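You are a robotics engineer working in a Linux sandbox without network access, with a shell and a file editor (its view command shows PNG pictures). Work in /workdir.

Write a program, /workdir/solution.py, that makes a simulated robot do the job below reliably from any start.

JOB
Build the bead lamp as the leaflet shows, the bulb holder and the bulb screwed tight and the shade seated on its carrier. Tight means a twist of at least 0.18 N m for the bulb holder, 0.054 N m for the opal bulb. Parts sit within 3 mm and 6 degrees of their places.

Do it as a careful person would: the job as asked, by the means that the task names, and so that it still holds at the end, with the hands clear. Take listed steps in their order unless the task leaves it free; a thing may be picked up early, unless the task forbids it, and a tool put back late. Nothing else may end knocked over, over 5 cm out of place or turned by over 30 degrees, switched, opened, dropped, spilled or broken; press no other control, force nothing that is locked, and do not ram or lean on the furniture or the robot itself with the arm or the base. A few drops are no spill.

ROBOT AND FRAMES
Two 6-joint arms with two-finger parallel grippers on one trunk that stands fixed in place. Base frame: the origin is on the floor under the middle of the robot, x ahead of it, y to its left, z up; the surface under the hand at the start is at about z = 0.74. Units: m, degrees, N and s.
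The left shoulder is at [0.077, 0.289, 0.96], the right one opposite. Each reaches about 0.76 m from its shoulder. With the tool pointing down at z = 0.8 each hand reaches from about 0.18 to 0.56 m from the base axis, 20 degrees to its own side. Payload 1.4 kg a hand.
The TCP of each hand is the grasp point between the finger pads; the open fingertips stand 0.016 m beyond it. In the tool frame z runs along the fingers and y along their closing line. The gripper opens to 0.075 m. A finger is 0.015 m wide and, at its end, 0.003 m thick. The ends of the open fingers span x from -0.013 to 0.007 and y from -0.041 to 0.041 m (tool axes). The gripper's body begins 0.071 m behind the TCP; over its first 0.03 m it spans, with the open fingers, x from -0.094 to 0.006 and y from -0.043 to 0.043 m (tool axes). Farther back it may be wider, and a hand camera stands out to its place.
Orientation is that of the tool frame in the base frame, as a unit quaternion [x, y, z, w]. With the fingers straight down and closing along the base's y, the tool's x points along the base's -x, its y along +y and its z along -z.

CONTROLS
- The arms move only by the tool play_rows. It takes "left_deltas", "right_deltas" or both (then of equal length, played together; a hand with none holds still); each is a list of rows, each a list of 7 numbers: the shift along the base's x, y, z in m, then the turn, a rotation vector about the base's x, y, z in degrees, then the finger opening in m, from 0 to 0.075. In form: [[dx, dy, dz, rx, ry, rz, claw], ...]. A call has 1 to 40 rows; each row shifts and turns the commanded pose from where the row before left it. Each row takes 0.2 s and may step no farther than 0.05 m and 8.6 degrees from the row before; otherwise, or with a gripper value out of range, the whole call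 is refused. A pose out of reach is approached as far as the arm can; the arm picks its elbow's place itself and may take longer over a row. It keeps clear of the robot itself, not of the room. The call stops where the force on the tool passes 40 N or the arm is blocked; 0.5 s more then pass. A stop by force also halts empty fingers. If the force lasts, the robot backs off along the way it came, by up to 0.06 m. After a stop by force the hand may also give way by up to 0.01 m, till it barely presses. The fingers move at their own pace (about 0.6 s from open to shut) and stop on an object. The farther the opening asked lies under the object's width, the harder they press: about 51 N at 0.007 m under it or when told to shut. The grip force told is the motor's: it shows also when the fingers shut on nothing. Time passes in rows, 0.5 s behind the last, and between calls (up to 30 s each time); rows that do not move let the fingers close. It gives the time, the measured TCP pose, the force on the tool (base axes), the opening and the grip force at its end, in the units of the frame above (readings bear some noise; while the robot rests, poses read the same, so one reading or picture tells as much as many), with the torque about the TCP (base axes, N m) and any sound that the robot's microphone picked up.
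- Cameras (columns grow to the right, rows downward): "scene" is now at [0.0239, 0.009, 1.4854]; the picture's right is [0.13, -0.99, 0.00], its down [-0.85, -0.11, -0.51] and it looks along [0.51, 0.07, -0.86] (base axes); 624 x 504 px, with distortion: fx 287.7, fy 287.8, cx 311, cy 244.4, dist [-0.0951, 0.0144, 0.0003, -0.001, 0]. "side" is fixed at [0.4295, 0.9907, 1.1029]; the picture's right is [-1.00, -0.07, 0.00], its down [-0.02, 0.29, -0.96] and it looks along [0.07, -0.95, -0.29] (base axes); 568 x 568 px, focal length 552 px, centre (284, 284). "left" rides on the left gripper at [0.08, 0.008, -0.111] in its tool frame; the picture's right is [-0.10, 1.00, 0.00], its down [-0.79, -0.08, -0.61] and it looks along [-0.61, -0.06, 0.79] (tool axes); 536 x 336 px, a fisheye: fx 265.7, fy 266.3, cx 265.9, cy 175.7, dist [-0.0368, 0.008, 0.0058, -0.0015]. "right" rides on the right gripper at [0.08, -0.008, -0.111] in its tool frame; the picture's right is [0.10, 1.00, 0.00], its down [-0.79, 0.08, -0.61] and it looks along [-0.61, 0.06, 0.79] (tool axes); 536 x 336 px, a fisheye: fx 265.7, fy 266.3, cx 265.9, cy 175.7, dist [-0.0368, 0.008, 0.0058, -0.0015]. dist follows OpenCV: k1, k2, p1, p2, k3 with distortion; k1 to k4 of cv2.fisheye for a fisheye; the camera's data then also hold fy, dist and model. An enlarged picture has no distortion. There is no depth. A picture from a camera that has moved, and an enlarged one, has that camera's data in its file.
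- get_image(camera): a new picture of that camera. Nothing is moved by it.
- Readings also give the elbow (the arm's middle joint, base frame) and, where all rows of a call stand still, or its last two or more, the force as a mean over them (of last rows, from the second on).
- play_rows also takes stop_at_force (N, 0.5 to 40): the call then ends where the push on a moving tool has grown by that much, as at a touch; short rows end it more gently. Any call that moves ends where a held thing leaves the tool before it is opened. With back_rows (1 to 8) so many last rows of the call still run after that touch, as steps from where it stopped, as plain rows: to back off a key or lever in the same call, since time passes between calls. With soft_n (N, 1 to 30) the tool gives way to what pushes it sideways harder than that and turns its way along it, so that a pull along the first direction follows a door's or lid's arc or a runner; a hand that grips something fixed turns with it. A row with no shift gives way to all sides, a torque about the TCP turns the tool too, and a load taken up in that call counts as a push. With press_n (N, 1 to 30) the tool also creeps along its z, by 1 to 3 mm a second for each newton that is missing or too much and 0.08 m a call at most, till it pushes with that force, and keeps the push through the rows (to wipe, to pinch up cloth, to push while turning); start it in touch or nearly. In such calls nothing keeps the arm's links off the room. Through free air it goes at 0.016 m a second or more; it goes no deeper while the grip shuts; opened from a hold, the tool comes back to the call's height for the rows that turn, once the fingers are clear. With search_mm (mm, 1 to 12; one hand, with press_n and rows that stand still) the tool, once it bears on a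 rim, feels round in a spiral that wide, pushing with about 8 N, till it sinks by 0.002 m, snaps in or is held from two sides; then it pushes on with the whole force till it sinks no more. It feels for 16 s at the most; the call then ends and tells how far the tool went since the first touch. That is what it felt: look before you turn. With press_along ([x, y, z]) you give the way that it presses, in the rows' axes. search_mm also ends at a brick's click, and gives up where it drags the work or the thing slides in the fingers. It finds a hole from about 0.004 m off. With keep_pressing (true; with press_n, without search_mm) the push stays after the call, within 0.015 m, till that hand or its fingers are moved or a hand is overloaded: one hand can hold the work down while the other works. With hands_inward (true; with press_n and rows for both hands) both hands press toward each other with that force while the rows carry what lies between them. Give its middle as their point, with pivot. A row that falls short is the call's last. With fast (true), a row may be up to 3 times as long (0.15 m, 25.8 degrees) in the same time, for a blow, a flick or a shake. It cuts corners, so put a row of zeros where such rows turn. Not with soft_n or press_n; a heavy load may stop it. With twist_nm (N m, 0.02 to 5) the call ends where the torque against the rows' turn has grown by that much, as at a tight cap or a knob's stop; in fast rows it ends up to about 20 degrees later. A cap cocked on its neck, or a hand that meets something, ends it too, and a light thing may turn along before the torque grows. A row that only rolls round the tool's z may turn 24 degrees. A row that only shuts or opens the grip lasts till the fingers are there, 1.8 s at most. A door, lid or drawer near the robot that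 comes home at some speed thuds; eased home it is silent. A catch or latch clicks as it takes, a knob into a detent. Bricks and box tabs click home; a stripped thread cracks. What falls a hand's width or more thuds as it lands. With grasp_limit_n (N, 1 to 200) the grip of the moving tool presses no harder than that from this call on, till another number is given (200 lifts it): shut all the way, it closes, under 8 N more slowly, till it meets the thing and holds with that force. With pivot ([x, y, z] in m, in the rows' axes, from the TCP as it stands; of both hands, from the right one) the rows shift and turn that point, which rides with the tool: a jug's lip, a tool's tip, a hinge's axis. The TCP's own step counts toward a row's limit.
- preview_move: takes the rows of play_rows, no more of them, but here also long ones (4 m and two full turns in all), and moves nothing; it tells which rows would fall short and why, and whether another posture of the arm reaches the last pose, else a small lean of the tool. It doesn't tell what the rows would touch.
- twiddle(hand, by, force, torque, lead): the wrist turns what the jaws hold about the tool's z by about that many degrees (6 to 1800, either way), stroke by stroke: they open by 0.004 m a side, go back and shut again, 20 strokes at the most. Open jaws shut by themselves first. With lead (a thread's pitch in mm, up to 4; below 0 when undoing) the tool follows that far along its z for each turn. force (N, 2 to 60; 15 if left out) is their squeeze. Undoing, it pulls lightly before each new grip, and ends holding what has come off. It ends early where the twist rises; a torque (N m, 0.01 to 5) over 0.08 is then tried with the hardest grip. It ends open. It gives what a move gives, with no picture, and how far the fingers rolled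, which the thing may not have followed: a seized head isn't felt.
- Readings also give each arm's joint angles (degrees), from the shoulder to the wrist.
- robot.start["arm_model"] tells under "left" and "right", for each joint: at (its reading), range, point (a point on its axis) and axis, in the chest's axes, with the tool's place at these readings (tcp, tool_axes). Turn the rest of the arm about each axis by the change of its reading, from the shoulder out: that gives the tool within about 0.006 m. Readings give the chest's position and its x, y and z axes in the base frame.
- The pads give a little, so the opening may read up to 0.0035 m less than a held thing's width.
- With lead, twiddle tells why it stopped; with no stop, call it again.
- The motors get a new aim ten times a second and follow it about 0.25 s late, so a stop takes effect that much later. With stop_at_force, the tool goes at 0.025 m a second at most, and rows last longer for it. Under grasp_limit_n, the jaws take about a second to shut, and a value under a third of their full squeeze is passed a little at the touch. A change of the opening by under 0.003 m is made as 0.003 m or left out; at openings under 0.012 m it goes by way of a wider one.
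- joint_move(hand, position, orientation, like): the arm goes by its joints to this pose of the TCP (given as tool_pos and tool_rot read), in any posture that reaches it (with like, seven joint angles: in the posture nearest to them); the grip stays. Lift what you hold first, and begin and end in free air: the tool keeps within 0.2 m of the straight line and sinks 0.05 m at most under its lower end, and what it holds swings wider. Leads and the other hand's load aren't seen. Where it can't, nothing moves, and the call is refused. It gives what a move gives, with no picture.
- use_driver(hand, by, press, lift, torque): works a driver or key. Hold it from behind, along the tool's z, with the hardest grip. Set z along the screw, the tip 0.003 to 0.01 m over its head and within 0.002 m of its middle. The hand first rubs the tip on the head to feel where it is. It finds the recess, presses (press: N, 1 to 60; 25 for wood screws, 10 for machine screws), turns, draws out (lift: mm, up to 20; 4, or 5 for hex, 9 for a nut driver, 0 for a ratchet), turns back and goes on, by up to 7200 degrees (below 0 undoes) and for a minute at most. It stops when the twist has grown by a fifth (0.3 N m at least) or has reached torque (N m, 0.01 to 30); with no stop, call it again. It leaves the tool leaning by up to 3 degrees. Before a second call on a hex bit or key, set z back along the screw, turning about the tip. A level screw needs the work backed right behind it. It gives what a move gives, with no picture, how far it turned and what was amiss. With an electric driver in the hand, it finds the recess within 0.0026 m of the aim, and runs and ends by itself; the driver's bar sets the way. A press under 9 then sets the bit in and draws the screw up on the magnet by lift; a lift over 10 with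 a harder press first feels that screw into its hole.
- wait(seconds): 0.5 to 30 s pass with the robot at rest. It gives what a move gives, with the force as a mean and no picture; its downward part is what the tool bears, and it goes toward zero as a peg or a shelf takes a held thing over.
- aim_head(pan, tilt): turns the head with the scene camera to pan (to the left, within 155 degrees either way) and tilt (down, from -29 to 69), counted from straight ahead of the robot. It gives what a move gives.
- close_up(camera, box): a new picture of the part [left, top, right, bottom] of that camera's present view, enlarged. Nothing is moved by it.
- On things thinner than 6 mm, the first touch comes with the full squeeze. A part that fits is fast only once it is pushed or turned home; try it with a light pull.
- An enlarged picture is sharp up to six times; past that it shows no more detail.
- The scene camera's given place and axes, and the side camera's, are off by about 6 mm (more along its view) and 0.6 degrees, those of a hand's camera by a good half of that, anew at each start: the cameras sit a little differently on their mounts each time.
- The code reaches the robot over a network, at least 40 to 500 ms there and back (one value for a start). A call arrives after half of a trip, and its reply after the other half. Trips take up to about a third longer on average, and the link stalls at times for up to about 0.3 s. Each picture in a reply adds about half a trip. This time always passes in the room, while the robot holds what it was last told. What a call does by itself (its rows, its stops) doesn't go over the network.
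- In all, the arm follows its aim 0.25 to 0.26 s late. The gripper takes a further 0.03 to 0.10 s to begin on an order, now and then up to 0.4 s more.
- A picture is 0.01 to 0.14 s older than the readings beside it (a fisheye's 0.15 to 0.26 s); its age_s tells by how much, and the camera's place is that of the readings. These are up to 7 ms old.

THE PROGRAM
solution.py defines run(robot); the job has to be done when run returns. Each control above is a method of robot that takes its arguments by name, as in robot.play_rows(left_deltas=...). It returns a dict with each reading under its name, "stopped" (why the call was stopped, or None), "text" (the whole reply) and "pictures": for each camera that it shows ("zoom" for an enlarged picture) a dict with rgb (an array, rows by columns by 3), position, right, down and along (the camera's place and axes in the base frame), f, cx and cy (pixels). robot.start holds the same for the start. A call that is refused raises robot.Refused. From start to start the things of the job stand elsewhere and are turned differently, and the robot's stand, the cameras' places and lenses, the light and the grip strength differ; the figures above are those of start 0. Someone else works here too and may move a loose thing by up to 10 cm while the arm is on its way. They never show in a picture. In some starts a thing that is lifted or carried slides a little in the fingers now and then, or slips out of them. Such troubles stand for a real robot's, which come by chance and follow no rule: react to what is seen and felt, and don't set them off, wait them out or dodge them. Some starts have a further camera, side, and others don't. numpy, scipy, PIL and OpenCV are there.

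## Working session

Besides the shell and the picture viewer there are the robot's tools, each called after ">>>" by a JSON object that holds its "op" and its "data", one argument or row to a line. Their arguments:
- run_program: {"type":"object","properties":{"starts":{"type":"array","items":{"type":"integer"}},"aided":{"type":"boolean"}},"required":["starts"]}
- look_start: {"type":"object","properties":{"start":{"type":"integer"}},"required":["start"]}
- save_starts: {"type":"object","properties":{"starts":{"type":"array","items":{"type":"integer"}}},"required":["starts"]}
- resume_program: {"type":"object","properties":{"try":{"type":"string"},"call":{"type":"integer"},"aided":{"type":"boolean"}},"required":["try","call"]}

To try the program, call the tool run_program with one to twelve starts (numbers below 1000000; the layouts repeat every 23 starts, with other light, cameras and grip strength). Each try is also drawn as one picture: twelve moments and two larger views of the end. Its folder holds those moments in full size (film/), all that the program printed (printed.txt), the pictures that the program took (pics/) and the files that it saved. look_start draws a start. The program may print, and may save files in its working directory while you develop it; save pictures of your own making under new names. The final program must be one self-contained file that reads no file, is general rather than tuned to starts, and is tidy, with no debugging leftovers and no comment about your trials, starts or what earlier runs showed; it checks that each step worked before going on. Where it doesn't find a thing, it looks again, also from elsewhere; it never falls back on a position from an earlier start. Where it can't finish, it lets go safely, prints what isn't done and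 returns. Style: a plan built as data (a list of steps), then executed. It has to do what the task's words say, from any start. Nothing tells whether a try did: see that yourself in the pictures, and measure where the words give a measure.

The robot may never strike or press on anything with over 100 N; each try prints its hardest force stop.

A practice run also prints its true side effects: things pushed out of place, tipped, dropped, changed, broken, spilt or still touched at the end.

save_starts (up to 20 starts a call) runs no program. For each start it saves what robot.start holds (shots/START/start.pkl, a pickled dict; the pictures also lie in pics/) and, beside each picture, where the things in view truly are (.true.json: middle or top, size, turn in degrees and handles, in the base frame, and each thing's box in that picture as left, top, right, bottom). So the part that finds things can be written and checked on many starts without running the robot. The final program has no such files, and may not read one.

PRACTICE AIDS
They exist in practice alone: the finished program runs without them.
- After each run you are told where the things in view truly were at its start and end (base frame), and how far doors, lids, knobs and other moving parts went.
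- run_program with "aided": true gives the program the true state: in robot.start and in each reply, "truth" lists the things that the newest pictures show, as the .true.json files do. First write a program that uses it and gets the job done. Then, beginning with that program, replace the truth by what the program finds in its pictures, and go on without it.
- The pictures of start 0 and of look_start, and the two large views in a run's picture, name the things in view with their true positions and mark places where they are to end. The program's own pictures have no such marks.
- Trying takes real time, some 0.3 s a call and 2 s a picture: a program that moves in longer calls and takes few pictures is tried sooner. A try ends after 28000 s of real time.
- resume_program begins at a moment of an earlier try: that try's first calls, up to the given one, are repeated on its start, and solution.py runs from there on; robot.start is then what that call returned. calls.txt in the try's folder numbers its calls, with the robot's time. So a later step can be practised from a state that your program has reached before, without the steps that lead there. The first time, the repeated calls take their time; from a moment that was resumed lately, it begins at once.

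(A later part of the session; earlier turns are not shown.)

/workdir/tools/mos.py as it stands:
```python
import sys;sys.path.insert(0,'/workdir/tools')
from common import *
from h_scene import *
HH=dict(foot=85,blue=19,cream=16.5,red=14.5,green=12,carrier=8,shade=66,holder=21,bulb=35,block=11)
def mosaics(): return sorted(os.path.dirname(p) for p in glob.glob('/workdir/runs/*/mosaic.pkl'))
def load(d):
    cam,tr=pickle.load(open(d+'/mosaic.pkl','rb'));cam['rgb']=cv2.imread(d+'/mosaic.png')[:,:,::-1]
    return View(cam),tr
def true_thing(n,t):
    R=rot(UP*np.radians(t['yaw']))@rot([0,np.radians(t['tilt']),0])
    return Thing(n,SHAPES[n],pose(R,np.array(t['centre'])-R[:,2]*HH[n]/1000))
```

```bash
cd /workdir; cat exp/dev.py exp/watchdog.py; echo ------; cat exp/e5.py; echo -----; cat exp/e8.py; echo -----; cat exp/e9.py; echo ----; cat exp/e10.py; cat tools/lg.sh tools/mk.sh
```

```text
import pickle as _pk, time as _time
NAMES={'weighted lamp foot':'foot','blue lamp bead':'blue','cream lamp bead':'cream','red lamp bead':'red','green lamp bead':'green','brass shade carrier':'carrier','coiled rope shade':'shade','bulb holder':'holder','opal bulb':'bulb','drilled bulb block':'block'}
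np.set_printoptions(precision=2,suppress=True,linewidth=170)
_LOG=open('log.txt','w',buffering=1)
def log(*a): print(*a,file=_LOG)
MM=np.array([1e3,1e3,1e3,57.3,57.3,57.3])
def draw_view(v,things):
    im=v.rgb[:,:,::-1].copy()
    for t in things:
        for p in outline(v,t,things)[1]: cv2.circle(im,tuple(int(x) for x in (p*16)),14,(0,255,0),-1,cv2.LINE_AA,4)
    return im
class Spy:
    """logs every call"""
    def __init__(s,robot):
        s._r=robot;s.start=robot.start;s.Refused=robot.Refused;s.n=0;s.truth={};s.last=robot.start;s.note(robot.start)
    def note(s,r):
        for t in r.get('truth') or []:
            if t['name'] in NAMES: s.truth[NAMES[t['name']]]=t
    def __getattr__(s,name):
        f=getattr(s._r,name)
        def g(**k):
            r=f(**k);s.n+=1;s.note(r)
            if 't' in r: s.last=r
            if name not in('get_image','close_up'):
                side='left' if 'left_deltas' in k or k.get('hand')=='left' else 'right'
                opts={a:b for a,b in k.items() if 'deltas' not in a}
                extra=[l for l in r['text'].split('\n') if l and not l.startswith(('t:','left_','right_','chest','head pan','left joints','right joints'))]
                log('  #%d t=%.1f %s %s%d'%(s.n,r.get('t',0),name[:4],side[0],len(k.get(side+'_deltas',[]))),opts or '',r.get(side+'_tool_pos'),'F',r.get(side+'_force'),'M',r.get(side+'_moment'),r.get(side+'_opening'),r.get(side+'_gripper_force'),r['stopped'] or '',' | '.join(extra)[:400])
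            return r
        return g
_look,_match=look,match
_count=[0];_last=[None]
def match(room,eyes,*a,**k):
    r=_match(room,eyes,*a,**k);_last[0]=eyes,r[1];return r
def look(room,arms,*a,**k):
    T0=[x.T for x in arms];t0=_time.process_time()
    old={n:t.centre for n,t in room.things.items()};g0=arms[0].grip
    r=_look(room,arms,*a,**k);_count[0]+=1
    log('look%d'%_count[0],' '.join('%s %s'%(x.side[0],(gap(T,x.T)*MM).round(1).tolist()) for x,T in zip(arms,T0)),' '.join('%s%.0f'%(t.name[:3],100*s) for t,s in r.items()),
        'grip %s'%(gap(g0,arms[0].grip)*MM).round(1).tolist() if arms[0].held is not None else '',
        {n[:3]:(1e3*(t.centre-old[n])).round(1).tolist() for n,t in room.things.items() if np.linalg.norm(t.centre-old[n])>0.0012 and t not in room.lamp[1:] and t is not arms[0].held} or '','%.1fs'%(_time.process_time()-t0))
    eyes,ev=_last[0];ims=[draw_view(v,ev) for e in eyes for v in e.views];h=max(i.shape[0] for i in ims)
    cv2.imwrite('look%03d.jpg'%_count[0],np.hstack([np.pad(i,((0,h-i.shape[0]),(0,0),(0,0))) for i in ims]))
    return r
_survey=survey;_sc=[0]
def survey(room):
    t0=_time.process_time();v=_survey(room);_sc[0]+=1
    log('SURVEY',_sc[0],'front %.3f'%room.front,{n:t.centre.round(3).tolist()+[round(angle(t.axis,UP))] for n,t in room.things.items()},'%.1fs'%(_time.process_time()-t0))
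    cv2.imwrite('survey%d.jpg'%_sc[0],draw_view(v,list(room.things.values())))
    if _sc[0]==1 and len(room.robot.truth)>7:
        cv2.imwrite('mosaic.png',v.rgb[:,:,::-1]);T=View(room.robot.start['pictures']['scene']).T
        _pk.dump(({n:t.T for n,t in room.things.items()},room.front,[(t.pieces[0].points,t.T) for t in room.fixtures[1:]]),open('layout.pkl','wb'))
    return v
def save(room,name):
    d=dict(n=room.robot.n,things={n:t.T for n,t in room.things.items()},lamp=[t.name for t in room.lamp],front=room.front,head=room.head,fixtures=[(t.pieces[0].points,t.T) for t in room.fixtures[1:]],
      start={k:v for k,v in room.robot.start.items() if k!='truth'},
      arms=[dict({k:v for k,v in a.__dict__.items() if k not in('robot','model','held')},x=a.model.x,P=a.model.P,held=a.held and a.held.name) for a in room.arms])
    _pk.dump(d,open(name+'.pkl','wb'));log('SAVED',name,room.robot.n)
def restore(robot,run,name):
    robot=Spy(robot);d=_pk.load(open('/workdir/runs/%s/%s.pkl'%(run,name),'rb'));robot.n=d['n']
    robot.start=d.get('start') or _pk.load(open('/workdir/shots/6/start.pkl','rb'));room=Room(robot)
    room.things={n:Thing(n,SHAPES[n],T) for n,T in d['things'].items()};room.lamp=[room.things[n] for n in d['lamp']];room.front=d['front'];room.head=d.get('head')
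    for t in room.things.values(): t.doubt=0.001
    room.fixtures+=[Thing('leaflet',[Piece(p,None)],T) for p,T in d.get('fixtures',[])]
    for a,s in zip(room.arms,d['arms']):
        a.model.x,a.model.P=s.pop('x'),s.pop('P');h=s.pop('held');a.__dict__.update(s);a.held=room.things[h] if h else None
    return room
def lag(arm): return np.degrees(arm.command-arm.motors-arm.bias)
_follow=Arm.follow
def follow(arm,path,*a,**k):
    q0=arm.q;r=_follow(arm,path,*a,**k)
    log('     miss',(gap(arm.model.forward(np.array(path)[-1]),arm.T)*MM).round(1).tolist(),'dq',np.degrees(arm.q-q0).round(1).tolist(),'lag',np.degrees(arm.command-arm.motors).round(2).tolist(),'lev',(100*levers(arm.q)[1:4]).round().tolist())
    print(int(arm.side=='left'),int(k.get('free',True) and not r),k.get('rest',1),a[0] if a else k.get('pace',1),int(arm.held is not None),*np.degrees(np.r_[arm.q-q0,arm.command-arm.motors]).round(3),*levers(arm.q).round(3),*arm.sense,*np.degrees(arm.q).round(1),file=_LAG)
    return r
_LAG=open('lag.txt','w',buffering=1)
Arm.follow=follow
import os as _os, threading as _th, faulthandler as _fh, sys as _sys
def watchdog(seconds):
    _fh.dump_traceback_later(seconds, exit=True, file=open('watchdog.txt','w'))
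    t=_th.Timer(seconds+5,lambda:_os._exit(3));t.daemon=True;t.start()
------
def run(robot):
    watchdog(700)
    room=restore(robot,'013_start6','carrier');R,L=room.arms;robot=room.robot
    try:
        for n in('holder','bulb'): del room.things[n]
        room.park(L);v=scene_view(robot);v.table=table_tone(v,room,room.standing());room.fixtures+=find_leaflet(v)
        th=list(room.things.values());fit([(v,t) for t in th if t.name in('foot','shade','block')],[Free([v],v.T[:3,3],spread(0.007,0.6))],th,0.02,(0.005,0.003,0.002));room.head=v.T
        take_stock(room,v);cv2.imwrite('survey0.jpg',draw_view(v,list(room.things.values())));log(list(room.things))
        t=room.things['holder']
        arm=fetch(room,t,lambda a,g:lamp_effort(room,a,t,g));save(room,'hheld')
        arms=hover(room,arm,True);save(room,'hover')
        for k in range(2):
            T=tool_over_lamp(room,arm,0.173);arm.move(T,0.15,rest=2);arm.settle(T,0.0005,t.at(0));log('align',gap(arm.T,T)*MM)
            see_over_lamp(room,arms,0.0005);T=tool_over_lamp(room,arm,0.173);log('align',gap(arm.T,T)*MM)
            if np.linalg.norm(gap(t.T,T@arm.grip)[:2])<0.0007: break
        T=tool_over_lamp(room,arm,0.163);arm.move(T,0.08,free=False,rest=2);log('down',gap(t.T,T@arm.grip)*MM,lag(arm))
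        see_over_lamp(room,arms,0.001);log('down',gap(t.T,tool_over_lamp(room,arm,0.163)@arm.grip)*MM);save(room,'touch')
    except Trouble as e: print('Trouble',e);log('TROUBLE',e)
    room.robot.get_image(camera='scene')
-----
def run(robot):
    watchdog(900)
    room=restore(robot,'018_start6','tight');R,L=room.arms;robot=room.robot
    try:
        look(room,[R],room.things['carrier'])
        R.move(backed(R.T,0.03))
        survey(room)
        t=room.things['bulb']
        arm=fetch(room,t,lambda a,g:lamp_effort(room,a,t,g));save(room,'bheld')
        arms=hover(room,arm,True);save(room,'hover')
        for k in range(3):
            T=tool_over_lamp(room,arm,0.207);arm.move(T,0.15,rest=2);arm.settle(T,0.0005,t.at(0));log('align',gap(arm.T,T)*MM)
            see_over_lamp(room,arms,0.0005);T=tool_over_lamp(room,arm,0.207);log('align',gap(arm.T,T)*MM)
            if np.linalg.norm(gap(t.T,T@arm.grip)[:2])<0.0007: break
        T=tool_over_lamp(room,arm,0.186);arm.move(T,0.08,free=False,rest=2);log('down',gap(t.T,T@arm.grip)*MM,lag(arm))
        see_over_lamp(room,arms,0.001);log('down',gap(t.T,tool_over_lamp(room,arm,0.186)@arm.grip)*MM);save(room,'touch')
    except Trouble as e: print('Trouble',e);log('TROUBLE',e)
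    room.robot.get_image(camera='scene')
-----
def tr(room):
    t=room.robot.truth;return [(t[n]['centre'][2],t[n]['yaw']) for n in('foot','holder','bulb')]
def run(robot):
    watchdog(900)
    room=restore(robot,'021_start6','tight');R,L=room.arms;robot=room.robot;arm=R
    t=room.things['bulb'];foot=room.things['foot'];h=room.things['holder']
    t.T=pose(p=foot.at(0.187));h.T=pose(p=foot.at(0.162))
    def see():
        t.doubt=0.002;foot.doubt=0.002
        look(room,[R,L],None,np.array([foot.at(z)+[x,y,0] for z in(0.17,0.26) for x in(-.02,.02) for y in(-.02,.02)]))
        log('HEIGHT',(t.at(0)-foot.at(0))*1e3,round(angle(t.axis,UP),1),'tool',(R.T[:3,3]-foot.at(0))*1e3,round(angle(R.T[:3,2],-UP),1),tr(room))
    try:
        for k in range(1):
            poses=best_stroke(room,arm,t);log('SWEEP',len(poses),angle(poses[0][:3,2],-UP))
            q=arm.solve(poses)[0];i=np.argmin(np.abs(q[:,5]-arm.q[5]))
            arm.follow(q[:i+1][::-1],2.0,rest=2);see();poses=best_stroke(room,arm,t);arm.settle(poses[0],0.001)
            arm.set_claw(0,25);save(room,'stroke%d'%k);q=arm.solve(poses)[0];i=1
            for _ in range(40):
                n=1
                s=arm.follow(q[i:i+n],1.0,push=[0,0,-2],free=False,rest=3);i+=n
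                m=robot.last['right_moment']
                robot.get_image(camera='left');log('TRUTH',i,tr(room),m,robot.last['right_opening'],np.degrees(arm.command-arm.motors)[5].round(2))
                if s or m[2]>0.55 or i>=len(q): break
            arm.set_claw(0.07);arm.move(arm.T,push=[0,0,0],rest=2)
            see()
        save(room,'tight')
    except Trouble as e: print('Trouble',e);log('TROUBLE',e)
    room.robot.get_image(camera='scene')
----
def run(robot):
    watchdog(400)
    room=Room(Spy(robot));begin(room)
    eyes,ev=_last[0];cv2.imwrite('begin.jpg',np.hstack([draw_view(e.views[0],ev) for e in eyes]))
    for a in room.arms:
        room.travel(a,np.radians([-25 if a.side=='left' else 25,5,5,70,0,0]));look(room,[a]);room.park(a)
# usage: lg.sh [run] [grep -v pattern] [width]
cd /workdir; r=${1:-$(ls runs | tail -1)}; date; grep -vE "${2:-^zzz}" runs/$r/log.txt | cut -c1-${3:-220}
cd /workdir; python3 tools/build.py src/[a-z]_*.py exp/watchdog.py exp/dev.py "$@" && (cd /tmp; PYTHONDONTWRITEBYTECODE=1 python3 -c "import sys;sys.path.insert(0,'/workdir');import solution") && wc -l solution.py; date
```

```bash
cd /workdir; for s in 35 36 37 38 39 40 41 42 43 44 45; do echo "== $s"; cut -c1-260 runs/023_start$s/log.txt | head -12; done; ls runs/023_start35
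```

```text
== 35
  #3 t=4.5 play r13  [0.2412, -0.1222, 1.1759] F [0.1, 0.7, -3.7] M [0.06, -0.07, -0.03] 0.0749 0.0  
     miss [-0.6, -0.4, -1.3, 0.0, -0.1, 0.3] dq [-0.0, -32.8, -12.1, 5.3, 0.4, -44.5] lag [0.04, -0.16, -1.1, 0.7, 0.24, -0.17] lev [20.0, 27.0, 9.0]
  #4 t=7.4 play l10  [0.3112, 0.2628, 1.1767] F [0.0, -0.1, -3.5] M [-0.04, -0.02, -0.01] 0.0749 0.1  
     miss [-0.5, 2.0, -0.5, 0.3, -0.1, 0.1] dq [0.3, -18.8, -29.0, 8.1, 0.6, 9.2] lag [-0.34, -0.27, -0.78, 0.51, 0.37, 0.04] lev [20.0, 27.0, 9.0]
  #5 t=12.1 play r19  [0.1902, -0.4126, 1.0013] F [2.5, -2.0, 2.3] M [0.03, -0.02, 0.06] 0.0749 0.0  
     miss [-0.1, -2.4, -1.2, 0.1, 0.9, -0.4] dq [-84.6, 1.4, 36.0, 0.5, -0.7, 0.4] lag [-0.04, -0.1, 0.13, 0.45, 0.0, 0.35] lev [18.0, 24.0, -1.0]
  #6 t=15.9 play l15  [0.156, 0.4405, 1.0019] F [1.3, -0.5, 0.7] M [0.03, 0.01, -0.02] 0.0749 0.2  
     miss [-1.6, 0.2, -0.6, -0.2, 0.9, 0.4] dq [63.5, 0.8, 36.5, 0.5, 0.6, -0.8] lag [0.24, 0.26, 0.23, 0.05, -0.21, -0.29] lev [18.0, 24.0, -1.0]
  #7 t=17.4 aim_ r0 {'pan': 5, 'tilt': 60} [0.19, -0.4124, 1.0011] F [2.3, -1.9, 1.3] M [-0.01, 0.01, 0.03] 0.0749 0.1  
SURVEY 1 front 0.250 {'foot': [0.441, 0.139, 0.825, 0], 'shade': [0.495, -0.179, 0.806, 0], 'blue': [0.462, 0.282, 0.759, 0], 'red': [0.638, 0.218, 0.754, 0], 'green': [0.312, 0.168, 0.752, 0], 'block': [0.515, 0.025, 0.751, 0], 'bulb': [0.664, 0.086, 0.758, 7
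  #15 t=36.7 play r13  [0.3258, -0.1716, 1.002] F [-2.6, -1.6, -2.5] M [-0.03, 0.05, 0.0] 0.0749 0.1  
     miss [-2.5, 2.2, 2.8, 0.7, -0.2, -0.3] dq [64.9, 17.9, -16.8, -10.6, 1.2, 3.4] lag [0.06, 0.71, -0.86, -0.29, 0.27, -0.18] lev [29.0, 27.0, 1.0]
== 36
  #3 t=3.3 play r11  [0.2807, -0.1732, 1.1773] F [-0.2, -1.2, -4.7] M [0.06, -0.03, -0.04] 0.075 0.1  
     miss [0.0, -0.0, 0.1, 0.6, -0.0, 0.1] dq [-0.5, -28.9, -16.1, 6.2, 0.9, -29.7] lag [0.47, -0.25, -0.79, 0.74, -0.32, -0.32] lev [20.0, 27.0, 9.0]
  #4 t=6.2 play l11  [0.28, 0.4252, 1.1786] F [0.4, 0.6, -1.4] M [-0.01, 0.03, -0.04] 0.075 0.0  
     miss [-1.1, -1.3, 1.4, -0.3, -0.2, -0.4] dq [0.3, -20.7, -14.8, -4.1, -1.8, -29.3] lag [-0.3, -0.5, -0.02, -0.74, 0.31, -0.76] lev [20.0, 27.0, 9.0]
  #5 t=10.1 play r16  [0.1867, -0.4122, 1.0017] F [1.3, 0.0, 1.7] M [-0.01, 0.01, -0.06] 0.075 0.0  
     miss [-3.6, -2.0, -0.8, -0.0, 1.3, 0.2] dq [-69.7, 0.9, 36.5, 0.9, -1.6, -0.4] lag [0.12, 0.22, 0.19, 0.1, -0.19, 0.13] lev [18.0, 24.0, -1.0]
  #6 t=12.7 play l10  [0.1553, 0.4418, 1.004] F [0.8, 0.4, 1.6] M [-0.05, 0.01, -0.05] 0.075 0.0  
     miss [-2.3, 1.5, 1.5, 1.1, 0.2, 0.3] dq [25.0, -0.6, 37.4, -0.6, 1.6, -0.4] lag [0.09, 0.13, 0.52, -0.42, 0.15, -0.51] lev [17.0, 25.0, -0.0]
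  #7 t=14.0 aim_ r0 {'pan': 5, 'tilt': 60} [0.1866, -0.4121, 1.0016] F [0.4, 0.6, 1.3] M [-0.02, 0.04, -0.08] 0.075 0.1  
SURVEY 1 front 0.302 {'foot': [0.517, 0.066, 0.825, 0], 'shade': [0.566, -0.367, 0.806, 0], 'blue': [0.641, 0.113, 0.759, 0], 'red': [0.418, 0.265, 0.754, 0], 'green': [0.714, 0.006, 0.752, 0], 'block': [0.569, -0.175, 0.751, 0], 'bulb': [0.382, -0.088, 0.758,
  #15 t=30.3 play r14  [0.323, -0.1739, 0.995] F [-2.8, -1.9, -1.8] M [-0.05, 0.01, -0.05] 0.075 0.1  
     miss [-1.0, 2.1, 0.5, 0.4, 0.0, 0.5] dq [65.4, 19.4, -16.8, -10.3, 2.0, -1.3] lag [0.18, 0.53, -0.67, -0.33, 0.08, -0.22] lev [29.0, 27.0, 1.0]
== 37
  #3 t=4.3 play r12  [0.2709, -0.1598, 1.1781] F [-1.1, 0.2, -5.3] M [0.04, -0.05, -0.13] 0.0752 0.1  
     miss [-1.3, -0.2, 1.0, 0.5, -0.1, -0.1] dq [-0.1, -35.4, -9.4, 4.7, 0.6, -32.9] lag [0.09, -0.09, -0.65, 0.54, 0.17, -0.7] lev [20.0, 27.0, 9.0]
  #4 t=7.3 play l10  [0.3062, 0.2344, 1.1759] F [-0.5, -2.3, -4.4] M [-0.03, -0.11, 0.1] 0.0752 0.0  
     miss [0.0, -0.2, -1.2, -0.4, 0.1, -0.1] dq [0.3, -26.7, -20.0, 6.9, -1.0, 14.7] lag [-0.33, -0.35, -0.92, 0.67, 0.17, 0.38] lev [20.0, 27.0, 9.0]
  #5 t=11.5 play r17  [0.1888, -0.4117, 1.0006] F [0.9, 0.1, 1.0] M [0.03, 0.02, -0.01] 0.0752 0.0  
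     miss [-1.5, -1.4, -1.8, 0.1, 1.3, 0.6] dq [-73.3, 1.3, 36.7, 0.5, -1.0, -0.7] lag [-0.38, 0.1, 0.29, 0.19, 0.19, -0.11] lev [18.0, 24.0, -1.0]
  #6 t=15.5 play l16  [0.1563, 0.4413, 1.0025] F [0.8, 0.1, 1.1] M [0.0, 0.03, -0.05] 0.0752 0.0  
     miss [-1.3, 1.1, 0.1, 0.2, 1.1, -0.4] dq [69.1, 0.6, 36.2, 0.6, 1.6, 0.0] lag [0.61, 0.28, 0.24, 0.26, -0.12, 0.38] lev [18.0, 24.0, -1.0]
  #7 t=16.9 aim_ r0 {'pan': 5, 'tilt': 60} [0.1886, -0.4116, 1.0004] F [1.3, 0.4, 2.7] M [-0.02, 0.02, 0.02] 0.0752 0.0  
SURVEY 1 front 0.256 {'foot': [0.503, 0.116, 0.825, 0], 'shade': [0.43, -0.194, 0.806, 0], 'blue': [0.335, 0.311, 0.759, 0], 'red': [0.442, 0.226, 0.754, 0], 'green': [0.68, 0.231, 0.752, 0], 'block': [0.522, -0.034, 0.751, 0], 'bulb': [0.641, 0.026, 0.758, 71
  #15 t=36.7 play r14  [0.3254, -0.1698, 0.9975] F [-3.2, -1.9, -1.8] M [-0.06, 0.0, 0.0] 0.0752 0.0  
     miss [-2.3, 1.4, -0.7, 0.9, 0.3, -0.6] dq [64.9, 18.4, -16.6, -11.3, 2.0, 1.9] lag [0.27, 0.67, -1.13, -0.04, 0.07, 0.02] lev [29.0, 27.0, 1.0]
== 38
  #3 t=3.0 play r11  [0.2866, -0.1889, 1.1776] F [1.0, -1.1, -2.8] M [0.03, 0.08, 0.01] 0.075 0.0  
     miss [-1.9, -0.8, 0.5, 0.0, 0.0, 0.2] dq [-0.1, -23.2, -11.7, -4.9, -0.1, -26.2] lag [0.08, -0.29, -0.41, -0.58, -0.62, -0.26] lev [20.0, 27.0, 9.0]
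  #4 t=5.9 play l11  [0.2796, 0.1735, 1.1779] F [0.8, 0.8, -3.0] M [0.0, 0.07, 0.0] 0.075 0.2  
     miss [0.3, 2.8, 0.8, 0.1, -0.0, 0.1] dq [0.7, -29.8, -8.5, -1.3, 0.2, 30.8] lag [-0.7, -0.55, -0.12, -0.66, 0.73, -0.09] lev [20.0, 27.0, 9.0]
  #5 t=9.7 play r16  [0.192, -0.4116, 1.0027] F [2.1, -0.1, 1.4] M [0.05, 0.05, -0.02] 0.075 0.1  
     miss [1.8, -1.4, 0.3, -0.1, 0.6, -0.6] dq [-65.7, 1.1, 36.3, -0.1, -0.7, 1.1] lag [-0.53, -0.12, 1.0, -0.63, 0.01, -0.43] lev [18.0, 24.0, -1.0]
  #6 t=14.0 play l19  [0.1556, 0.4434, 1.0037] F [0.9, -0.3, 1.0] M [0.06, 0.01, -0.06] 0.075 0.2  
     miss [-1.9, 3.1, 1.3, 1.4, 0.2, 0.5] dq [85.0, -0.5, 37.3, -0.8, 1.3, -0.8] lag [0.0, -0.01, 0.5, -0.06, -0.42, -0.52] lev [18.0, 25.0, -0.0]
  #7 t=15.1 aim_ r0 {'pan': 5, 'tilt': 60} [0.1919, -0.4116, 1.0025] F [1.5, 0.2, 1.8] M [0.04, 0.02, -0.02] 0.075 0.1  
SURVEY 1 front 0.210 {'foot': [0.303, -0.124, 0.825, 0], 'shade': [0.488, -0.356, 0.806, 0], 'blue': [0.398, 0.147, 0.759, 0], 'red': [0.538, 0.091, 0.754, 0], 'green': [0.277, 0.22, 0.752, 0], 'block': [0.468, -0.132, 0.751, 0], 'bulb': [0.505, -0.02, 0.758, 
  #15 t=31.0 play r14  [0.3185, -0.1804, 0.9902] F [-3.7, -2.1, -2.1] M [-0.04, 0.04, 0.04] 0.075 0.0  
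     miss [-2.1, -4.0, -1.8, 0.3, 0.0, 1.4] dq [63.5, 18.9, -14.9, -9.7, 2.3, -2.6] lag [0.67, 0.96, -1.32, 0.09, 0.06, 0.79] lev [28.0, 27.0, 1.0]
== 39
  #3 t=3.6 play r10  [0.3104, -0.2555, 1.1772] F [-0.2, -0.2, -2.2] M [0.03, 0.0, -0.05] 0.0749 0.0  
     miss [-0.1, -0.9, 0.2, 0.0, -0.2, 0.1] dq [-0.3, -20.6, -17.7, -1.7, -0.1, -10.6] lag [0.29, -0.39, -0.56, -0.16, -0.66, -0.12] lev [20.0, 27.0, 9.0]
  #4 t=6.7 play l11  [0.2909, 0.402, 1.1758] F [-0.5, 1.4, -2.6] M [0.01, 0.06, -0.06] 0.0749 0.1  
     miss [-1.7, -1.9, -1.2, -0.7, 0.0, -0.2] dq [0.3, -21.3, -16.2, -2.2, -1.2, -23.9] lag [-0.32, -0.31, -0.7, -0.63, 0.41, -0.38] lev [20.0, 27.0, 9.0]
  #5 t=10.0 play r13  [0.1897, -0.4099, 1.0009] F [1.7, 1.3, 1.1] M [-0.06, 0.01, -0.04] 0.0749 0.1  
     miss [-0.7, 0.5, -1.4, -0.0, 0.9, -0.9] dq [-49.7, 0.6, 36.9, 0.3, -0.9, 1.5] lag [-0.53, 0.26, 0.17, 0.24, 0.11, -0.61] lev [18.0, 24.0, -1.0]
  #6 t=13.0 play l11  [0.1557, 0.444, 1.0025] F [2.8, 0.1, 1.3] M [0.01, 0.04, 0.01] 0.0749 0.0  
     miss [-2.0, 3.9, 0.2, 0.7, 0.9, 0.4] dq [30.8, 0.7, 36.3, -0.4, 2.0, -0.0] lag [-0.02, 0.3, 0.54, -0.37, -0.01, -0.33] lev [18.0, 24.0, -1.0]
  #7 t=14.4 aim_ r0 {'pan': 5, 'tilt': 60} [0.1895, -0.4098, 1.0007] F [0.6, 0.3, 1.0] M [-0.04, 0.02, -0.06] 0.0749 0.1  
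SURVEY 1 front 0.256 {'foot': [0.534, 0.047, 0.825, 0], 'shade': [0.475, -0.383, 0.806, 0], 'blue': [0.362, 0.134, 0.759, 0], 'red': [0.445, 0.206, 0.754, 0], 'green': [0.341, 0.05, 0.752, 0], 'block': [0.556, -0.157, 0.751, 0], 'bulb': [0.526, -0.12, 0.765, 1
  #15 t=31.4 play r14  [0.3228, -0.1696, 0.9944] F [-0.7, -0.5, 0.4] M [-0.03, 0.04, -0.01] 0.0749 0.0  
     miss [0.3, 0.9, 1.7, 0.3, 0.1, 1.0] dq [64.4, 20.5, -17.9, -9.3, 3.3, -1.1] lag [0.05, 0.28, 0.01, -0.69, 0.36, -0.37] lev [29.0, 26.0, 1.0]
== 40
  #3 t=2.9 play r10  [0.3107, -0.3317, 1.177] F [-0.6, -0.3, -3.6] M [0.0, 0.03, 0.04] 0.075 0.1  
     miss [-1.7, -0.5, -0.1, -0.3, 0.1, -0.2] dq [0.1, -16.7, -19.5, -3.6, -0.9, 7.7] lag [-0.11, -0.31, -0.56, -0.45, 0.02, 0.32] lev [20.0, 27.0, 9.0]
  #4 t=5.6 play l10  [0.3054, 0.3665, 1.1774] F [0.3, -0.5, -2.4] M [0.1, -0.05, -0.02] 0.075 0.1  
     miss [0.1, -1.4, 0.3, -0.1, -0.0, -0.2] dq [-0.3, -22.2, -26.2, 8.1, -0.7, -15.4] lag [0.31, -0.57, -0.3, 0.25, -0.47, -0.28] lev [20.0, 27.0, 9.0]
  #5 t=8.4 play r11  [0.1925, -0.4105, 1.0009] F [2.3, -0.9, 1.3] M [-0.03, 0.02, 0.0] 0.075 0.1  
     miss [2.4, -0.3, -1.5, 0.3, 0.1, -0.0] dq [-32.8, 0.9, 36.7, -0.4, 0.6, 0.2] lag [-0.46, 0.09, 0.37, -0.09, 0.57, 0.16] lev [18.0, 24.0, -1.0]
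  #6 t=11.4 play l12  [0.1574, 0.4373, 1.0052] F [2.2, -0.4, 1.2] M [-0.03, 0.0, 0.04] 0.075 0.1  
     miss [-0.1, -3.0, 2.8, 0.0, -0.6, -0.0] dq [39.8, -0.8, 37.0, 0.4, -0.5, 0.0] lag [0.3, 0.22, 0.52, -0.2, 0.02, 0.59] lev [17.0, 25.0, -0.0]
  #7 t=12.7 aim_ r0 {'pan': 5, 'tilt': 60} [0.1923, -0.4104, 1.0007] F [2.6, 1.3, 2.1] M [-0.01, 0.04, 0.0] 0.075 0.0  
SURVEY 1 front 0.206 {'foot': [0.29, -0.119, 0.825, 0], 'shade': [0.423, -0.461, 0.806, 0], 'blue': [0.305, 0.027, 0.759, 0], 'red': [0.223, 0.072, 0.754, 0], 'green': [0.478, -0.119, 0.752, 0], 'block': [0.419, -0.283, 0.751, 0], 'bulb': [0.578, -0.202, 0.758
  #15 t=29.7 play r14  [0.3288, -0.17, 1.0016] F [-1.2, -1.1, -0.4] M [0.01, 0.06, -0.08] 0.075 0.1  
     miss [-1.5, 1.8, 0.9, 0.9, 0.3, -0.7] dq [64.4, 18.3, -17.2, -11.0, 1.2, 1.3] lag [0.22, 0.43, -0.46, -0.32, -0.17, -0.31] lev [29.0, 27.0, 1.0]
== 41
  #3 t=3.6 play r11  [0.2806, -0.1743, 1.1769] F [0.7, 0.7, -0.8] M [0.0, 0.01, 0.04] 0.075 0.1  
     miss [0.2, -1.3, -0.3, -0.2, -0.2, -0.4] dq [0.0, -29.0, -10.0, -0.8, -1.0, -29.5] lag [-0.04, -0.35, -0.68, -0.17, 0.11, -0.6] lev [20.0, 27.0, 9.0]
  #4 t=6.6 play l11  [0.2798, 0.1737, 1.1791] F [-0.2, 0.9, -4.6] M [-0.05, 0.03, 0.01] 0.075 0.0  
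     miss [-0.3, 1.9, 1.9, -0.2, -0.3, 0.3] dq [0.4, -29.7, -7.6, -3.0, 0.5, 29.8] lag [-0.36, -0.36, -0.13, -0.47, 0.46, 0.39] lev [20.0, 27.0, 9.0]
  #5 t=10.5 play r16  [0.1908, -0.4083, 1.0009] F [1.2, 0.0, 1.4] M [0.0, 0.01, 0.01] 0.075 0.1  
     miss [0.6, 2.1, -1.6, 0.9, 0.1, 1.1] dq [-69.7, 0.6, 36.9, 0.3, 1.2, -1.0] lag [-0.49, 0.33, 0.03, 0.31, 0.18, 0.27] lev [18.0, 24.0, -1.0]
  #6 t=15.0 play l19  [0.1559, 0.4407, 1.0007] F [0.9, -2.3, 0.7] M [-0.03, 0.04, 0.09] 0.075 0.0  
     miss [-1.6, 0.6, -1.8, -0.2, 0.8, 0.0] dq [84.8, 0.6, 37.4, -0.1, 0.6, -0.0] lag [0.21, 0.26, 0.32, -0.41, -0.13, 0.4] lev [18.0, 24.0, -1.0]
  #7 t=16.4 aim_ r0 {'pan': 5, 'tilt': 60} [0.1905, -0.4082, 1.0007] F [1.3, -0.8, 1.2] M [-0.02, 0.04, 0.03] 0.075 0.1  
SURVEY 1 front 0.248 {'foot': [0.466, 0.112, 0.825, 0], 'shade': [0.554, -0.233, 0.806, 0], 'blue': [0.309, 0.101, 0.759, 0], 'red': [0.35, 0.206, 0.754, 0], 'green': [0.43, -0.07, 0.752, 0], 'block': [0.519, -0.081, 0.751, 0], 'bulb': [0.624, -0.019, 0.758, 7
  #15 t=33.6 play r14  [0.3255, -0.1681, 0.9998] F [-3.5, -2.8, -2.0] M [0.08, 0.04, 0.02] 0.075 0.2  
     miss [-2.2, 2.1, 0.9, 0.7, 0.2, -0.6] dq [65.3, 18.9, -17.4, -10.9, 0.8, -0.3] lag [0.02, 0.8, -0.8, -0.38, -0.31, -0.65] lev [29.0, 27.0, 1.0]
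== 42
  #3 t=3.3 play r12  [0.2487, -0.1305, 1.1772] F [0.1, 0.5, -0.6] M [-0.05, 0.04, -0.01] 0.075 0.1  
     miss [-1.4, 0.4, 0.2, 0.1, -0.1, 0.4] dq [0.2, -28.4, -4.1, -6.2, 0.4, -41.8] lag [-0.21, -0.38, -0.5, -0.31, 0.29, -0.27] lev [20.0, 27.0, 9.0]
  #4 t=5.9 play l10  [0.3065, 0.2373, 1.1779] F [1.9, 0.6, -3.0] M [-0.03, -0.06, 0.03] 0.075 0.1  
     miss [-0.4, -0.4, 0.9, -0.4, -0.3, -0.0] dq [0.1, -25.9, -21.2, 7.0, -0.7, 14.0] lag [-0.12, -0.34, -0.48, 0.52, -0.11, 0.51] lev [20.0, 27.0, 9.0]
  #5 t=10.1 play r18  [0.1908, -0.4117, 1.0001] F [2.9, -0.4, 2.1] M [0.06, -0.02, 0.01] 0.075 0.0  
     miss [0.6, -1.4, -2.2, 0.2, 0.5, -0.2] dq [-81.9, 0.9, 36.9, -0.2, -0.3, 0.2] lag [-0.15, -0.01, 0.25, -0.07, -0.3, 0.4] lev [18.0, 24.0, -1.0]
  #6 t=13.9 play l16  [0.1558, 0.4405, 1.002] F [1.3, 0.0, 2.1] M [0.05, -0.04, 0.06] 0.075 0.1  
     miss [-1.7, 0.3, -0.3, -0.2, 0.9, -0.4] dq [68.9, 0.7, 36.7, 0.6, 0.9, 0.4] lag [0.36, 0.21, 0.52, -0.0, -0.03, 0.18] lev [18.0, 24.0, -1.0]
  #7 t=15.1 aim_ r0 {'pan': 5, 'tilt': 60} [0.1907, -0.4117, 0.9999] F [1.7, -0.3, 1.1] M [0.05, 0.01, 0.01] 0.075 0.1  
SURVEY 1 front 0.212 {'foot': [0.484, 0.052, 0.825, 0], 'shade': [0.264, -0.196, 0.806, 0], 'blue': [0.267, 0.144, 0.759, 0], 'red': [0.368, 0.186, 0.754, 0], 'green': [0.526, 0.202, 0.752, 0], 'block': [0.468, -0.126, 0.751, 0], 'bulb': [0.551, -0.135, 0.758,
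  #15 t=31.3 play r14  [0.3279, -0.1703, 0.9986] F [-3.5, -2.8, -1.3] M [-0.03, -0.01, -0.06] 0.075 0.1  
     miss [-0.2, 0.7, 1.0, 0.4, -0.0, -0.9] dq [64.8, 18.8, -17.3, -10.7, 1.3, 1.7] lag [0.38, 0.29, -0.42, -0.35, 0.19, -0.36] lev [29.0, 27.0, 1.0]
== 43
  #3 t=3.5 play r13  [0.2412, -0.1216, 1.1771] F [1.0, 0.0, -3.2] M [0.07, 0.0, 0.04] 0.0749 0.2  
     miss [-0.5, 0.2, -0.1, 0.1, 0.1, 0.2] dq [-0.1, -33.0, -12.2, 4.9, 0.5, -44.3] lag [0.05, -0.53, -0.44, 0.33, 0.14, -0.35] lev [20.0, 27.0, 9.0]
  #4 t=6.5 play l12  [0.2535, 0.4663, 1.1771] F [1.5, 0.1, -0.9] M [0.09, 0.01, -0.03] 0.0749 0.0  
     miss [0.7, -0.0, -0.1, 0.1, -0.5, -0.3] dq [0.2, -19.4, -28.7, 8.2, -1.2, -40.2] lag [-0.15, -0.17, -0.97, 0.98, 0.03, -0.64] lev [20.0, 27.0, 9.0]
  #5 t=10.9 play r19  [0.1879, -0.4096, 1.0046] F [1.4, 0.3, 2.3] M [0.03, 0.03, -0.02] 0.0749 0.1  
     miss [-2.3, 0.6, 2.1, -0.8, 0.2, 0.1] dq [-84.0, -0.7, 36.9, 0.4, -1.0, 0.3] lag [-0.56, 0.12, 0.36, -0.06, 0.19, -0.65] lev [17.0, 25.0, -0.0]
  #6 t=13.5 play l10  [0.1565, 0.4395, 1.0023] F [0.9, 0.2, 1.3] M [-0.02, -0.08, 0.07] 0.0749 0.2  
     miss [-1.1, -0.8, -0.2, -0.5, 0.7, 0.6] dq [14.1, 0.8, 36.2, 1.2, 0.7, -0.8] lag [0.2, 0.4, 0.1, 0.32, 0.45, 0.06] lev [18.0, 24.0, -1.0]
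  #7 t=14.6 aim_ r0 {'pan': 5, 'tilt': 60} [0.1877, -0.4095, 1.0045] F [1.5, -0.1, 1.8] M [0.02, 0.02, -0.04] 0.0749 0.0  
SURVEY 1 front 0.214 {'foot': [0.423, 0.219, 0.825, 0], 'shade': [0.437, -0.265, 0.806, 0], 'blue': [0.274, 0.09, 0.759, 0], 'red': [0.575, 0.148, 0.754, 0], 'green': [0.58, 0.244, 0.752, 0], 'block': [0.468, -0.034, 0.751, 0], 'bulb': [0.383, -0.057, 0.758, 7
  #15 t=30.6 play r13  [0.3191, -0.1786, 0.99] F [-4.9, -3.0, -3.9] M [0.01, 0.04, 0.05] 0.0749 0.1  
     miss [-0.3, 2.3, -1.1, 0.8, 0.6, -0.3] dq [63.7, 21.9, -17.1, -8.5, 1.7, 1.6] lag [0.17, 0.24, -0.27, -0.34, -0.05, 0.16] lev [29.0, 26.0, 1.0]
== 44
  #3 t=3.2 play r11  [0.2888, -0.4095, 1.1785] F [0.0, 0.7, -3.3] M [-0.05, -0.06, -0.02] 0.075 0.1  
     miss [-0.6, 0.7, 1.5, -0.2, -0.3, 0.1] dq [0.2, -20.9, -27.7, 8.4, 0.6, 25.4] lag [-0.15, -0.33, -0.3, 0.35, 0.51, 0.48] lev [20.0, 27.0, 9.0]
  #4 t=6.0 play l11  [0.2919, 0.1951, 1.1783] F [1.6, -1.5, 1.2] M [0.03, 0.06, 0.05] 0.075 0.0  
     miss [-0.9, -2.0, 1.3, -0.7, -0.1, -0.2] dq [-0.1, -18.8, -19.0, -2.4, -0.9, 23.5] lag [0.06, -0.46, -0.28, -0.21, 0.18, 0.69] lev [20.0, 27.0, 9.0]
  #5 t=8.4 play r9  [0.1913, -0.4058, 1.0015] F [1.3, 0.2, 2.2] M [0.06, -0.04, -0.02] 0.075 0.0  
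     miss [0.9, 4.3, -0.8, 1.1, 0.3, -0.6] dq [-14.0, 0.6, 37.1, 0.5, 0.7, 1.2] lag [-0.66, 0.35, 0.37, -0.17, -0.15, -0.66] lev [18.0, 24.0, -1.0]
  #6 t=12.6 play l18  [0.1544, 0.4414, 1.0044] F [1.9, -0.6, 1.0] M [-0.05, 0.13, 0.06] 0.075 0.1  
     miss [-3.0, 1.1, 2.1, 1.4, 0.3, 0.0] dq [78.9, -0.8, 37.2, 0.0, 1.7, 0.3] lag [0.24, 0.37, 0.32, -0.26, -0.18, 0.52] lev [17.0, 25.0, -0.0]
  #7 t=13.7 aim_ r0 {'pan': 5, 'tilt': 60} [0.191, -0.4058, 1.0013] F [1.8, 1.3, 2.3] M [0.08, -0.03, -0.03] 0.075 0.1  
SURVEY 1 front 0.204 {'foot': [0.438, 0.104, 0.825, 0], 'shade': [0.372, -0.262, 0.806, 0], 'blue': [0.315, 0.035, 0.759, 0], 'red': [0.491, 0.29, 0.754, 0], 'green': [0.469, 0.219, 0.752, 0], 'block': [0.462, -0.033, 0.751, 0], 'bulb': [0.25, -0.108, 0.758, 7
  #15 t=30.0 play r13  [0.3192, -0.1776, 0.9898] F [-5.7, -4.4, -3.3] M [0.07, 0.05, -0.01] 0.075 0.2  
     miss [2.0, -4.2, -0.6, -0.6, -0.1, 0.4] dq [64.2, 21.0, -17.3, -8.6, -0.8, 2.6] lag [0.43, 0.38, -0.38, -0.3, -0.39, 0.47] lev [29.0, 26.0, 1.0]
== 45
  #3 t=3.6 play r11  [0.2748, -0.1637, 1.1773] F [1.1, -0.7, -2.7] M [0.05, -0.1, 0.03] 0.075 0.0  
     miss [0.3, -0.8, 0.1, -0.2, -0.2, -0.0] dq [-0.0, -33.4, -11.6, 5.1, -0.6, -32.4] lag [0.02, -0.45, -0.5, 0.44, -0.22, -0.25] lev [20.0, 27.0, 9.0]
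  #4 t=6.8 play l12  [0.2703, 0.4408, 1.1779] F [0.6, -1.1, -2.3] M [0.11, 0.02, 0.0] 0.075 0.1  
     miss [-1.0, -1.5, 0.7, 0.0, -0.1, -0.3] dq [-0.1, -19.5, -22.0, 1.9, -1.1, -33.6] lag [0.07, -0.32, -0.38, 0.15, -0.26, -0.58] lev [20.0, 27.0, 9.0]
  #5 t=10.9 play r17  [0.189, -0.4069, 1.005] F [0.1, 1.2, 2.2] M [0.01, 0.05, -0.01] 0.075 0.0  
     miss [-1.3, 3.3, 2.5, -0.0, -0.4, -0.6] dq [-72.4, -0.8, 36.9, 0.6, 0.4, 1.0] lag [-0.38, 0.33, 0.27, -0.15, 0.31, -0.29] lev [17.0, 25.0, -0.0]
  #6 t=13.7 play l10  [0.1572, 0.4416, 1.0006] F [2.1, 1.7, 2.9] M [-0.06, -0.02, 0.02] 0.075 0.0  
     miss [-0.4, 1.3, -1.9, -0.3, 0.3, 0.4] dq [21.4, 0.7, 37.1, -0.4, 0.2, -0.2] lag [-0.11, 0.23, 0.25, -0.19, 0.45, -0.47] lev [18.0, 24.0, -1.0]
  #7 t=14.9 aim_ r0 {'pan': 5, 'tilt': 60} [0.1889, -0.4068, 1.0049] F [0.9, 0.1, 1.2] M [-0.01, 0.06, -0.01] 0.075 0.1  
SURVEY 1 front 0.254 {'foot': [0.462, 0.098, 0.825, 0], 'shade': [0.646, -0.257, 0.806, 0], 'blue': [0.345, 0.244, 0.759, 0], 'red': [0.307, 0.058, 0.754, 0], 'green': [0.304, -0.061, 0.752, 0], 'block': [0.515, -0.089, 0.751, 0], 'bulb': [0.616, 0.019, 0.758,
  #15 t=32.8 play r14  [0.3293, -0.1774, 0.994] F [0.3, -1.1, -0.4] M [-0.02, 0.09, 0.0] 0.075 0.0  
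     miss [2.4, -1.4, -0.5, -0.1, -0.2, 0.8] dq [64.5, 21.6, -17.6, -10.6, -0.8, -1.5] lag [0.42, 0.4, -0.3, -0.48, -0.44, 0.06] lev [29.0, 27.0, 1.0]
begin.jpg
calls.txt
film
film.png
lag.txt
layout.pkl
log.txt
look001.jpg
look002.jpg
mosaic.png
pics
printed.txt
solution.py
survey1.jpg
watchdog.txt
```

```bash
cd /workdir; for s in 35 36 37 38 39 40 41 42 43 44 45; do grep '^look' runs/023_start$s/log.txt | cut -c1-110 | sed "s/^/$s /"; cp runs/023_start$s/layout.pkl shots/layout$((s-23)).pkl;  done; python3 - <<'E'
import pickle,numpy as np
for s in range(23):
    d=pickle.load(open('shots/layout%d.pkl'%s,'rb'))
    print(s,len(d[0]),round(d[1],2),len(d[2]),'foot',d[0]['foot'][:2,3].round(2),'bulb',d[0]['bulb'][:2,3].round(2),round(np.degrees(np.arccos(d[0]['bulb'][2,2]))),'holder',d[0]['holder'][:2,3].round(2),round(np.degrees(np.arccos(d[0]['holder'][2,2]))),'shade',d[0]['shade'][:2,3].round(2))
E
cat tools/tsurvey.py | head -30; grep -n "def \|^[A-Z]" prims.py 2>/dev/null | head -40
```

```text
35 look1 r [-4.4, 1.0, 0.2, 0.3, 0.3, 0.5] sha90 bul60 car0 blu100 foo100 blo100 gre100  {'sha': [1.5, 0.1, 0.0]}
35 look2 l [-1.5, 0.4, 0.7, 0.3, 0.2, 0.1] sha100 bul84 hol69 car26 blu100 foo100 blo100 gre100  {'sha': [0.1, -1
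36 look1 r [-0.0, -0.5, -0.7, 0.2, 0.3, 0.2] foo98 blu100 blo95 sha96 red90 bul80 cre91 car15 gre89 hol74  {'foo'
36 look2 l [-0.6, 4.2, -3.3, 1.6, 0.8, -0.0] foo100 blu100 sha100 red100 bul91 cre97 car44 gre78 hol67  {'bul': [
37 look1 r [-1.7, -0.4, 0.6, -0.0, 0.2, 0.2] sha92 bul78 hol74 car11 blo100 foo100 blu87 red75   0.6s
37 look2 l [-0.5, -0.5, -0.0, 0.4, 0.2, -0.3] sha98 bul62 hol88 car32 blo100 foo100 blu100 cre85 red100  {'bul': 
38 look1 r [-0.8, -0.8, 0.2, -0.3, 0.0, 0.0] foo100 blu100 blo100 hol75 sha95 red100 bul71 cre52 car12 gre100   0
38 look2 l [-1.0, 0.0, 0.4, -0.1, 0.2, -0.2] foo100 blu100 blo100 hol84 sha100 red100 cre100 car87 bul67  {'blu':
39 look1 r [0.4, -0.3, 1.0, -0.2, 0.1, 0.1] foo96 blu100 blo95 hol76 red85 cre100 gre100 car15 bul82 sha96   0.5s
39 look2 l [6.5, 0.1, 0.1, 0.9, 0.1, -0.1] foo100 blu100 hol70 red100 cre64 gre100 car85 sha100  {'foo': [-1.0, 1
40 look1 r [-0.5, -5.7, -0.7, -0.7, 0.2, 0.0] foo96 blu100 blo98 sha86 red100 cre77 car17 gre96 hol75  {'gre': [0
40 look2 l [-2.9, -3.4, 1.3, 0.6, -0.3, 0.2] foo100 blu100 blo100 red100 cre93 car99 sha100 hol100  {'sha': [-0.0
41 look1 r [-1.5, 1.4, 0.1, 0.0, 0.3, 0.2] foo100 blu100 blo97 bul53 red95 hol77 sha94 car13 gre100  {'bul': [1.2
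41 look2 l [-0.1, -0.4, 0.6, -0.0, 0.2, -0.1] cre67 foo100 blu100 blo100 bul64 red100 hol79 car76 gre100  {'car':
42 look1 r [-1.0, 0.4, -0.3, 0.2, 0.4, 0.1] sha93 bul59 car15 blu100 foo100 blo100 hol76 red90  {'bul': [1.6, -0.
42 look2 l [-0.7, -1.1, -0.1, 0.2, 0.0, -0.1] sha91 car46 blu100 foo100 gre100 blo93 hol79 red100  {'foo': [-0.8,
43 look1 r [-1.1, -1.6, 2.1, 0.0, -0.1, 0.1] sha90 bul87 hol100 car17 blo100 foo98 blu100 cre82   0.7s
43 look2 l [-0.3, -5.8, 0.0, 0.3, 0.1, 0.0] sha93 bul75 hol72 car15 gre89 foo100 blu100 blo93 red100 cre81  {'red
44 look1 r [-3.9, 4.0, 2.4, 0.3, -0.1, -0.1] foo100 blu100 blo97 bul92 hol72 cre55 car11 sha88  {'sha': [-0.1, -1
44 look2 l [-1.2, -0.1, -1.0, 0.1, 0.1, -0.2] foo100 blu100 blo100 bul75 red96 hol56 gre100 car62 sha95  {'blu': 
45 look1 r [-1.0, 0.4, 2.3, 0.1, -0.0, 0.4] foo100 blu92 blo94 bul70 red100 sha94 hol79 cre52 car15 gre100  {'bul
45 look2 l [-1.6, 0.8, -0.8, 1.0, 0.0, 0.0] foo100 blu100 bul100 red100 hol71 cre63 car82 gre100  {'blu': [0.8, 1
import sys;sys.path.insert(0,'/workdir/tools')
from mos import *
import time
class F: pass
def fake_room(s):
    f=F();f.start=startof(s%23);room=Room(f)
    for a in room.arms: a.motors=PARKED[a.side]
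    return room
def surveyed(d):
    v,tr=load(d);room=fake_room(int(d.split('start')[-1]))
    v.table=table_tone(v,room,[]);first_survey(room,v);take_stock(room,v);return room,v,tr
if __name__=='__main__':
  for d in mosaics()[int(sys.argv[1]):int(sys.argv[2])]:
    t0=time.time();room,v,tr=surveyed(d);t1=time.time()
    N=[n for n in room.things if n in tr]
    E=np.array([(room.things[n].at(HH[n]/1000)-tr[n]['centre'])[:2]*1e3 for n in N]);P=np.array([tr[n]['centre'][:2] for n in N]);P=P-P.mean(0);m=E.mean(0)
    E=E-m;w=(P[:,0]*E[:,1]-P[:,1]*E[:,0]).sum()/(P**2).sum();e=np.linalg.norm(E-w*np.c_[-P[:,1],P[:,0]],axis=1)
    print(d[-12:],'%.3f %.1fs'%(room.front,t1-t0),'missing',[n for n in PATCHES if n not in room.things],'mean',m.round(0),'worst',N[e.argmax()],e.max().round(1),'tilt',[(n,round(angle(room.things[n].axis,UP)),tr[n]['tilt']) for n in N if abs(angle(room.things[n].axis,UP)-tr[n]['tilt'])>4])
    pickle.dump(({n:t.T for n,t in room.things.items()},room.front,room.fixtures[1:]),open('/workdir/shots/layout%d.pkl'%(int(d.split('start')[-1])%23),'wb'))Traceback (most recent call last):
  File "<stdin>", line 3, in <module>
ModuleNotFoundError: No module named 'c_shapes'
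```

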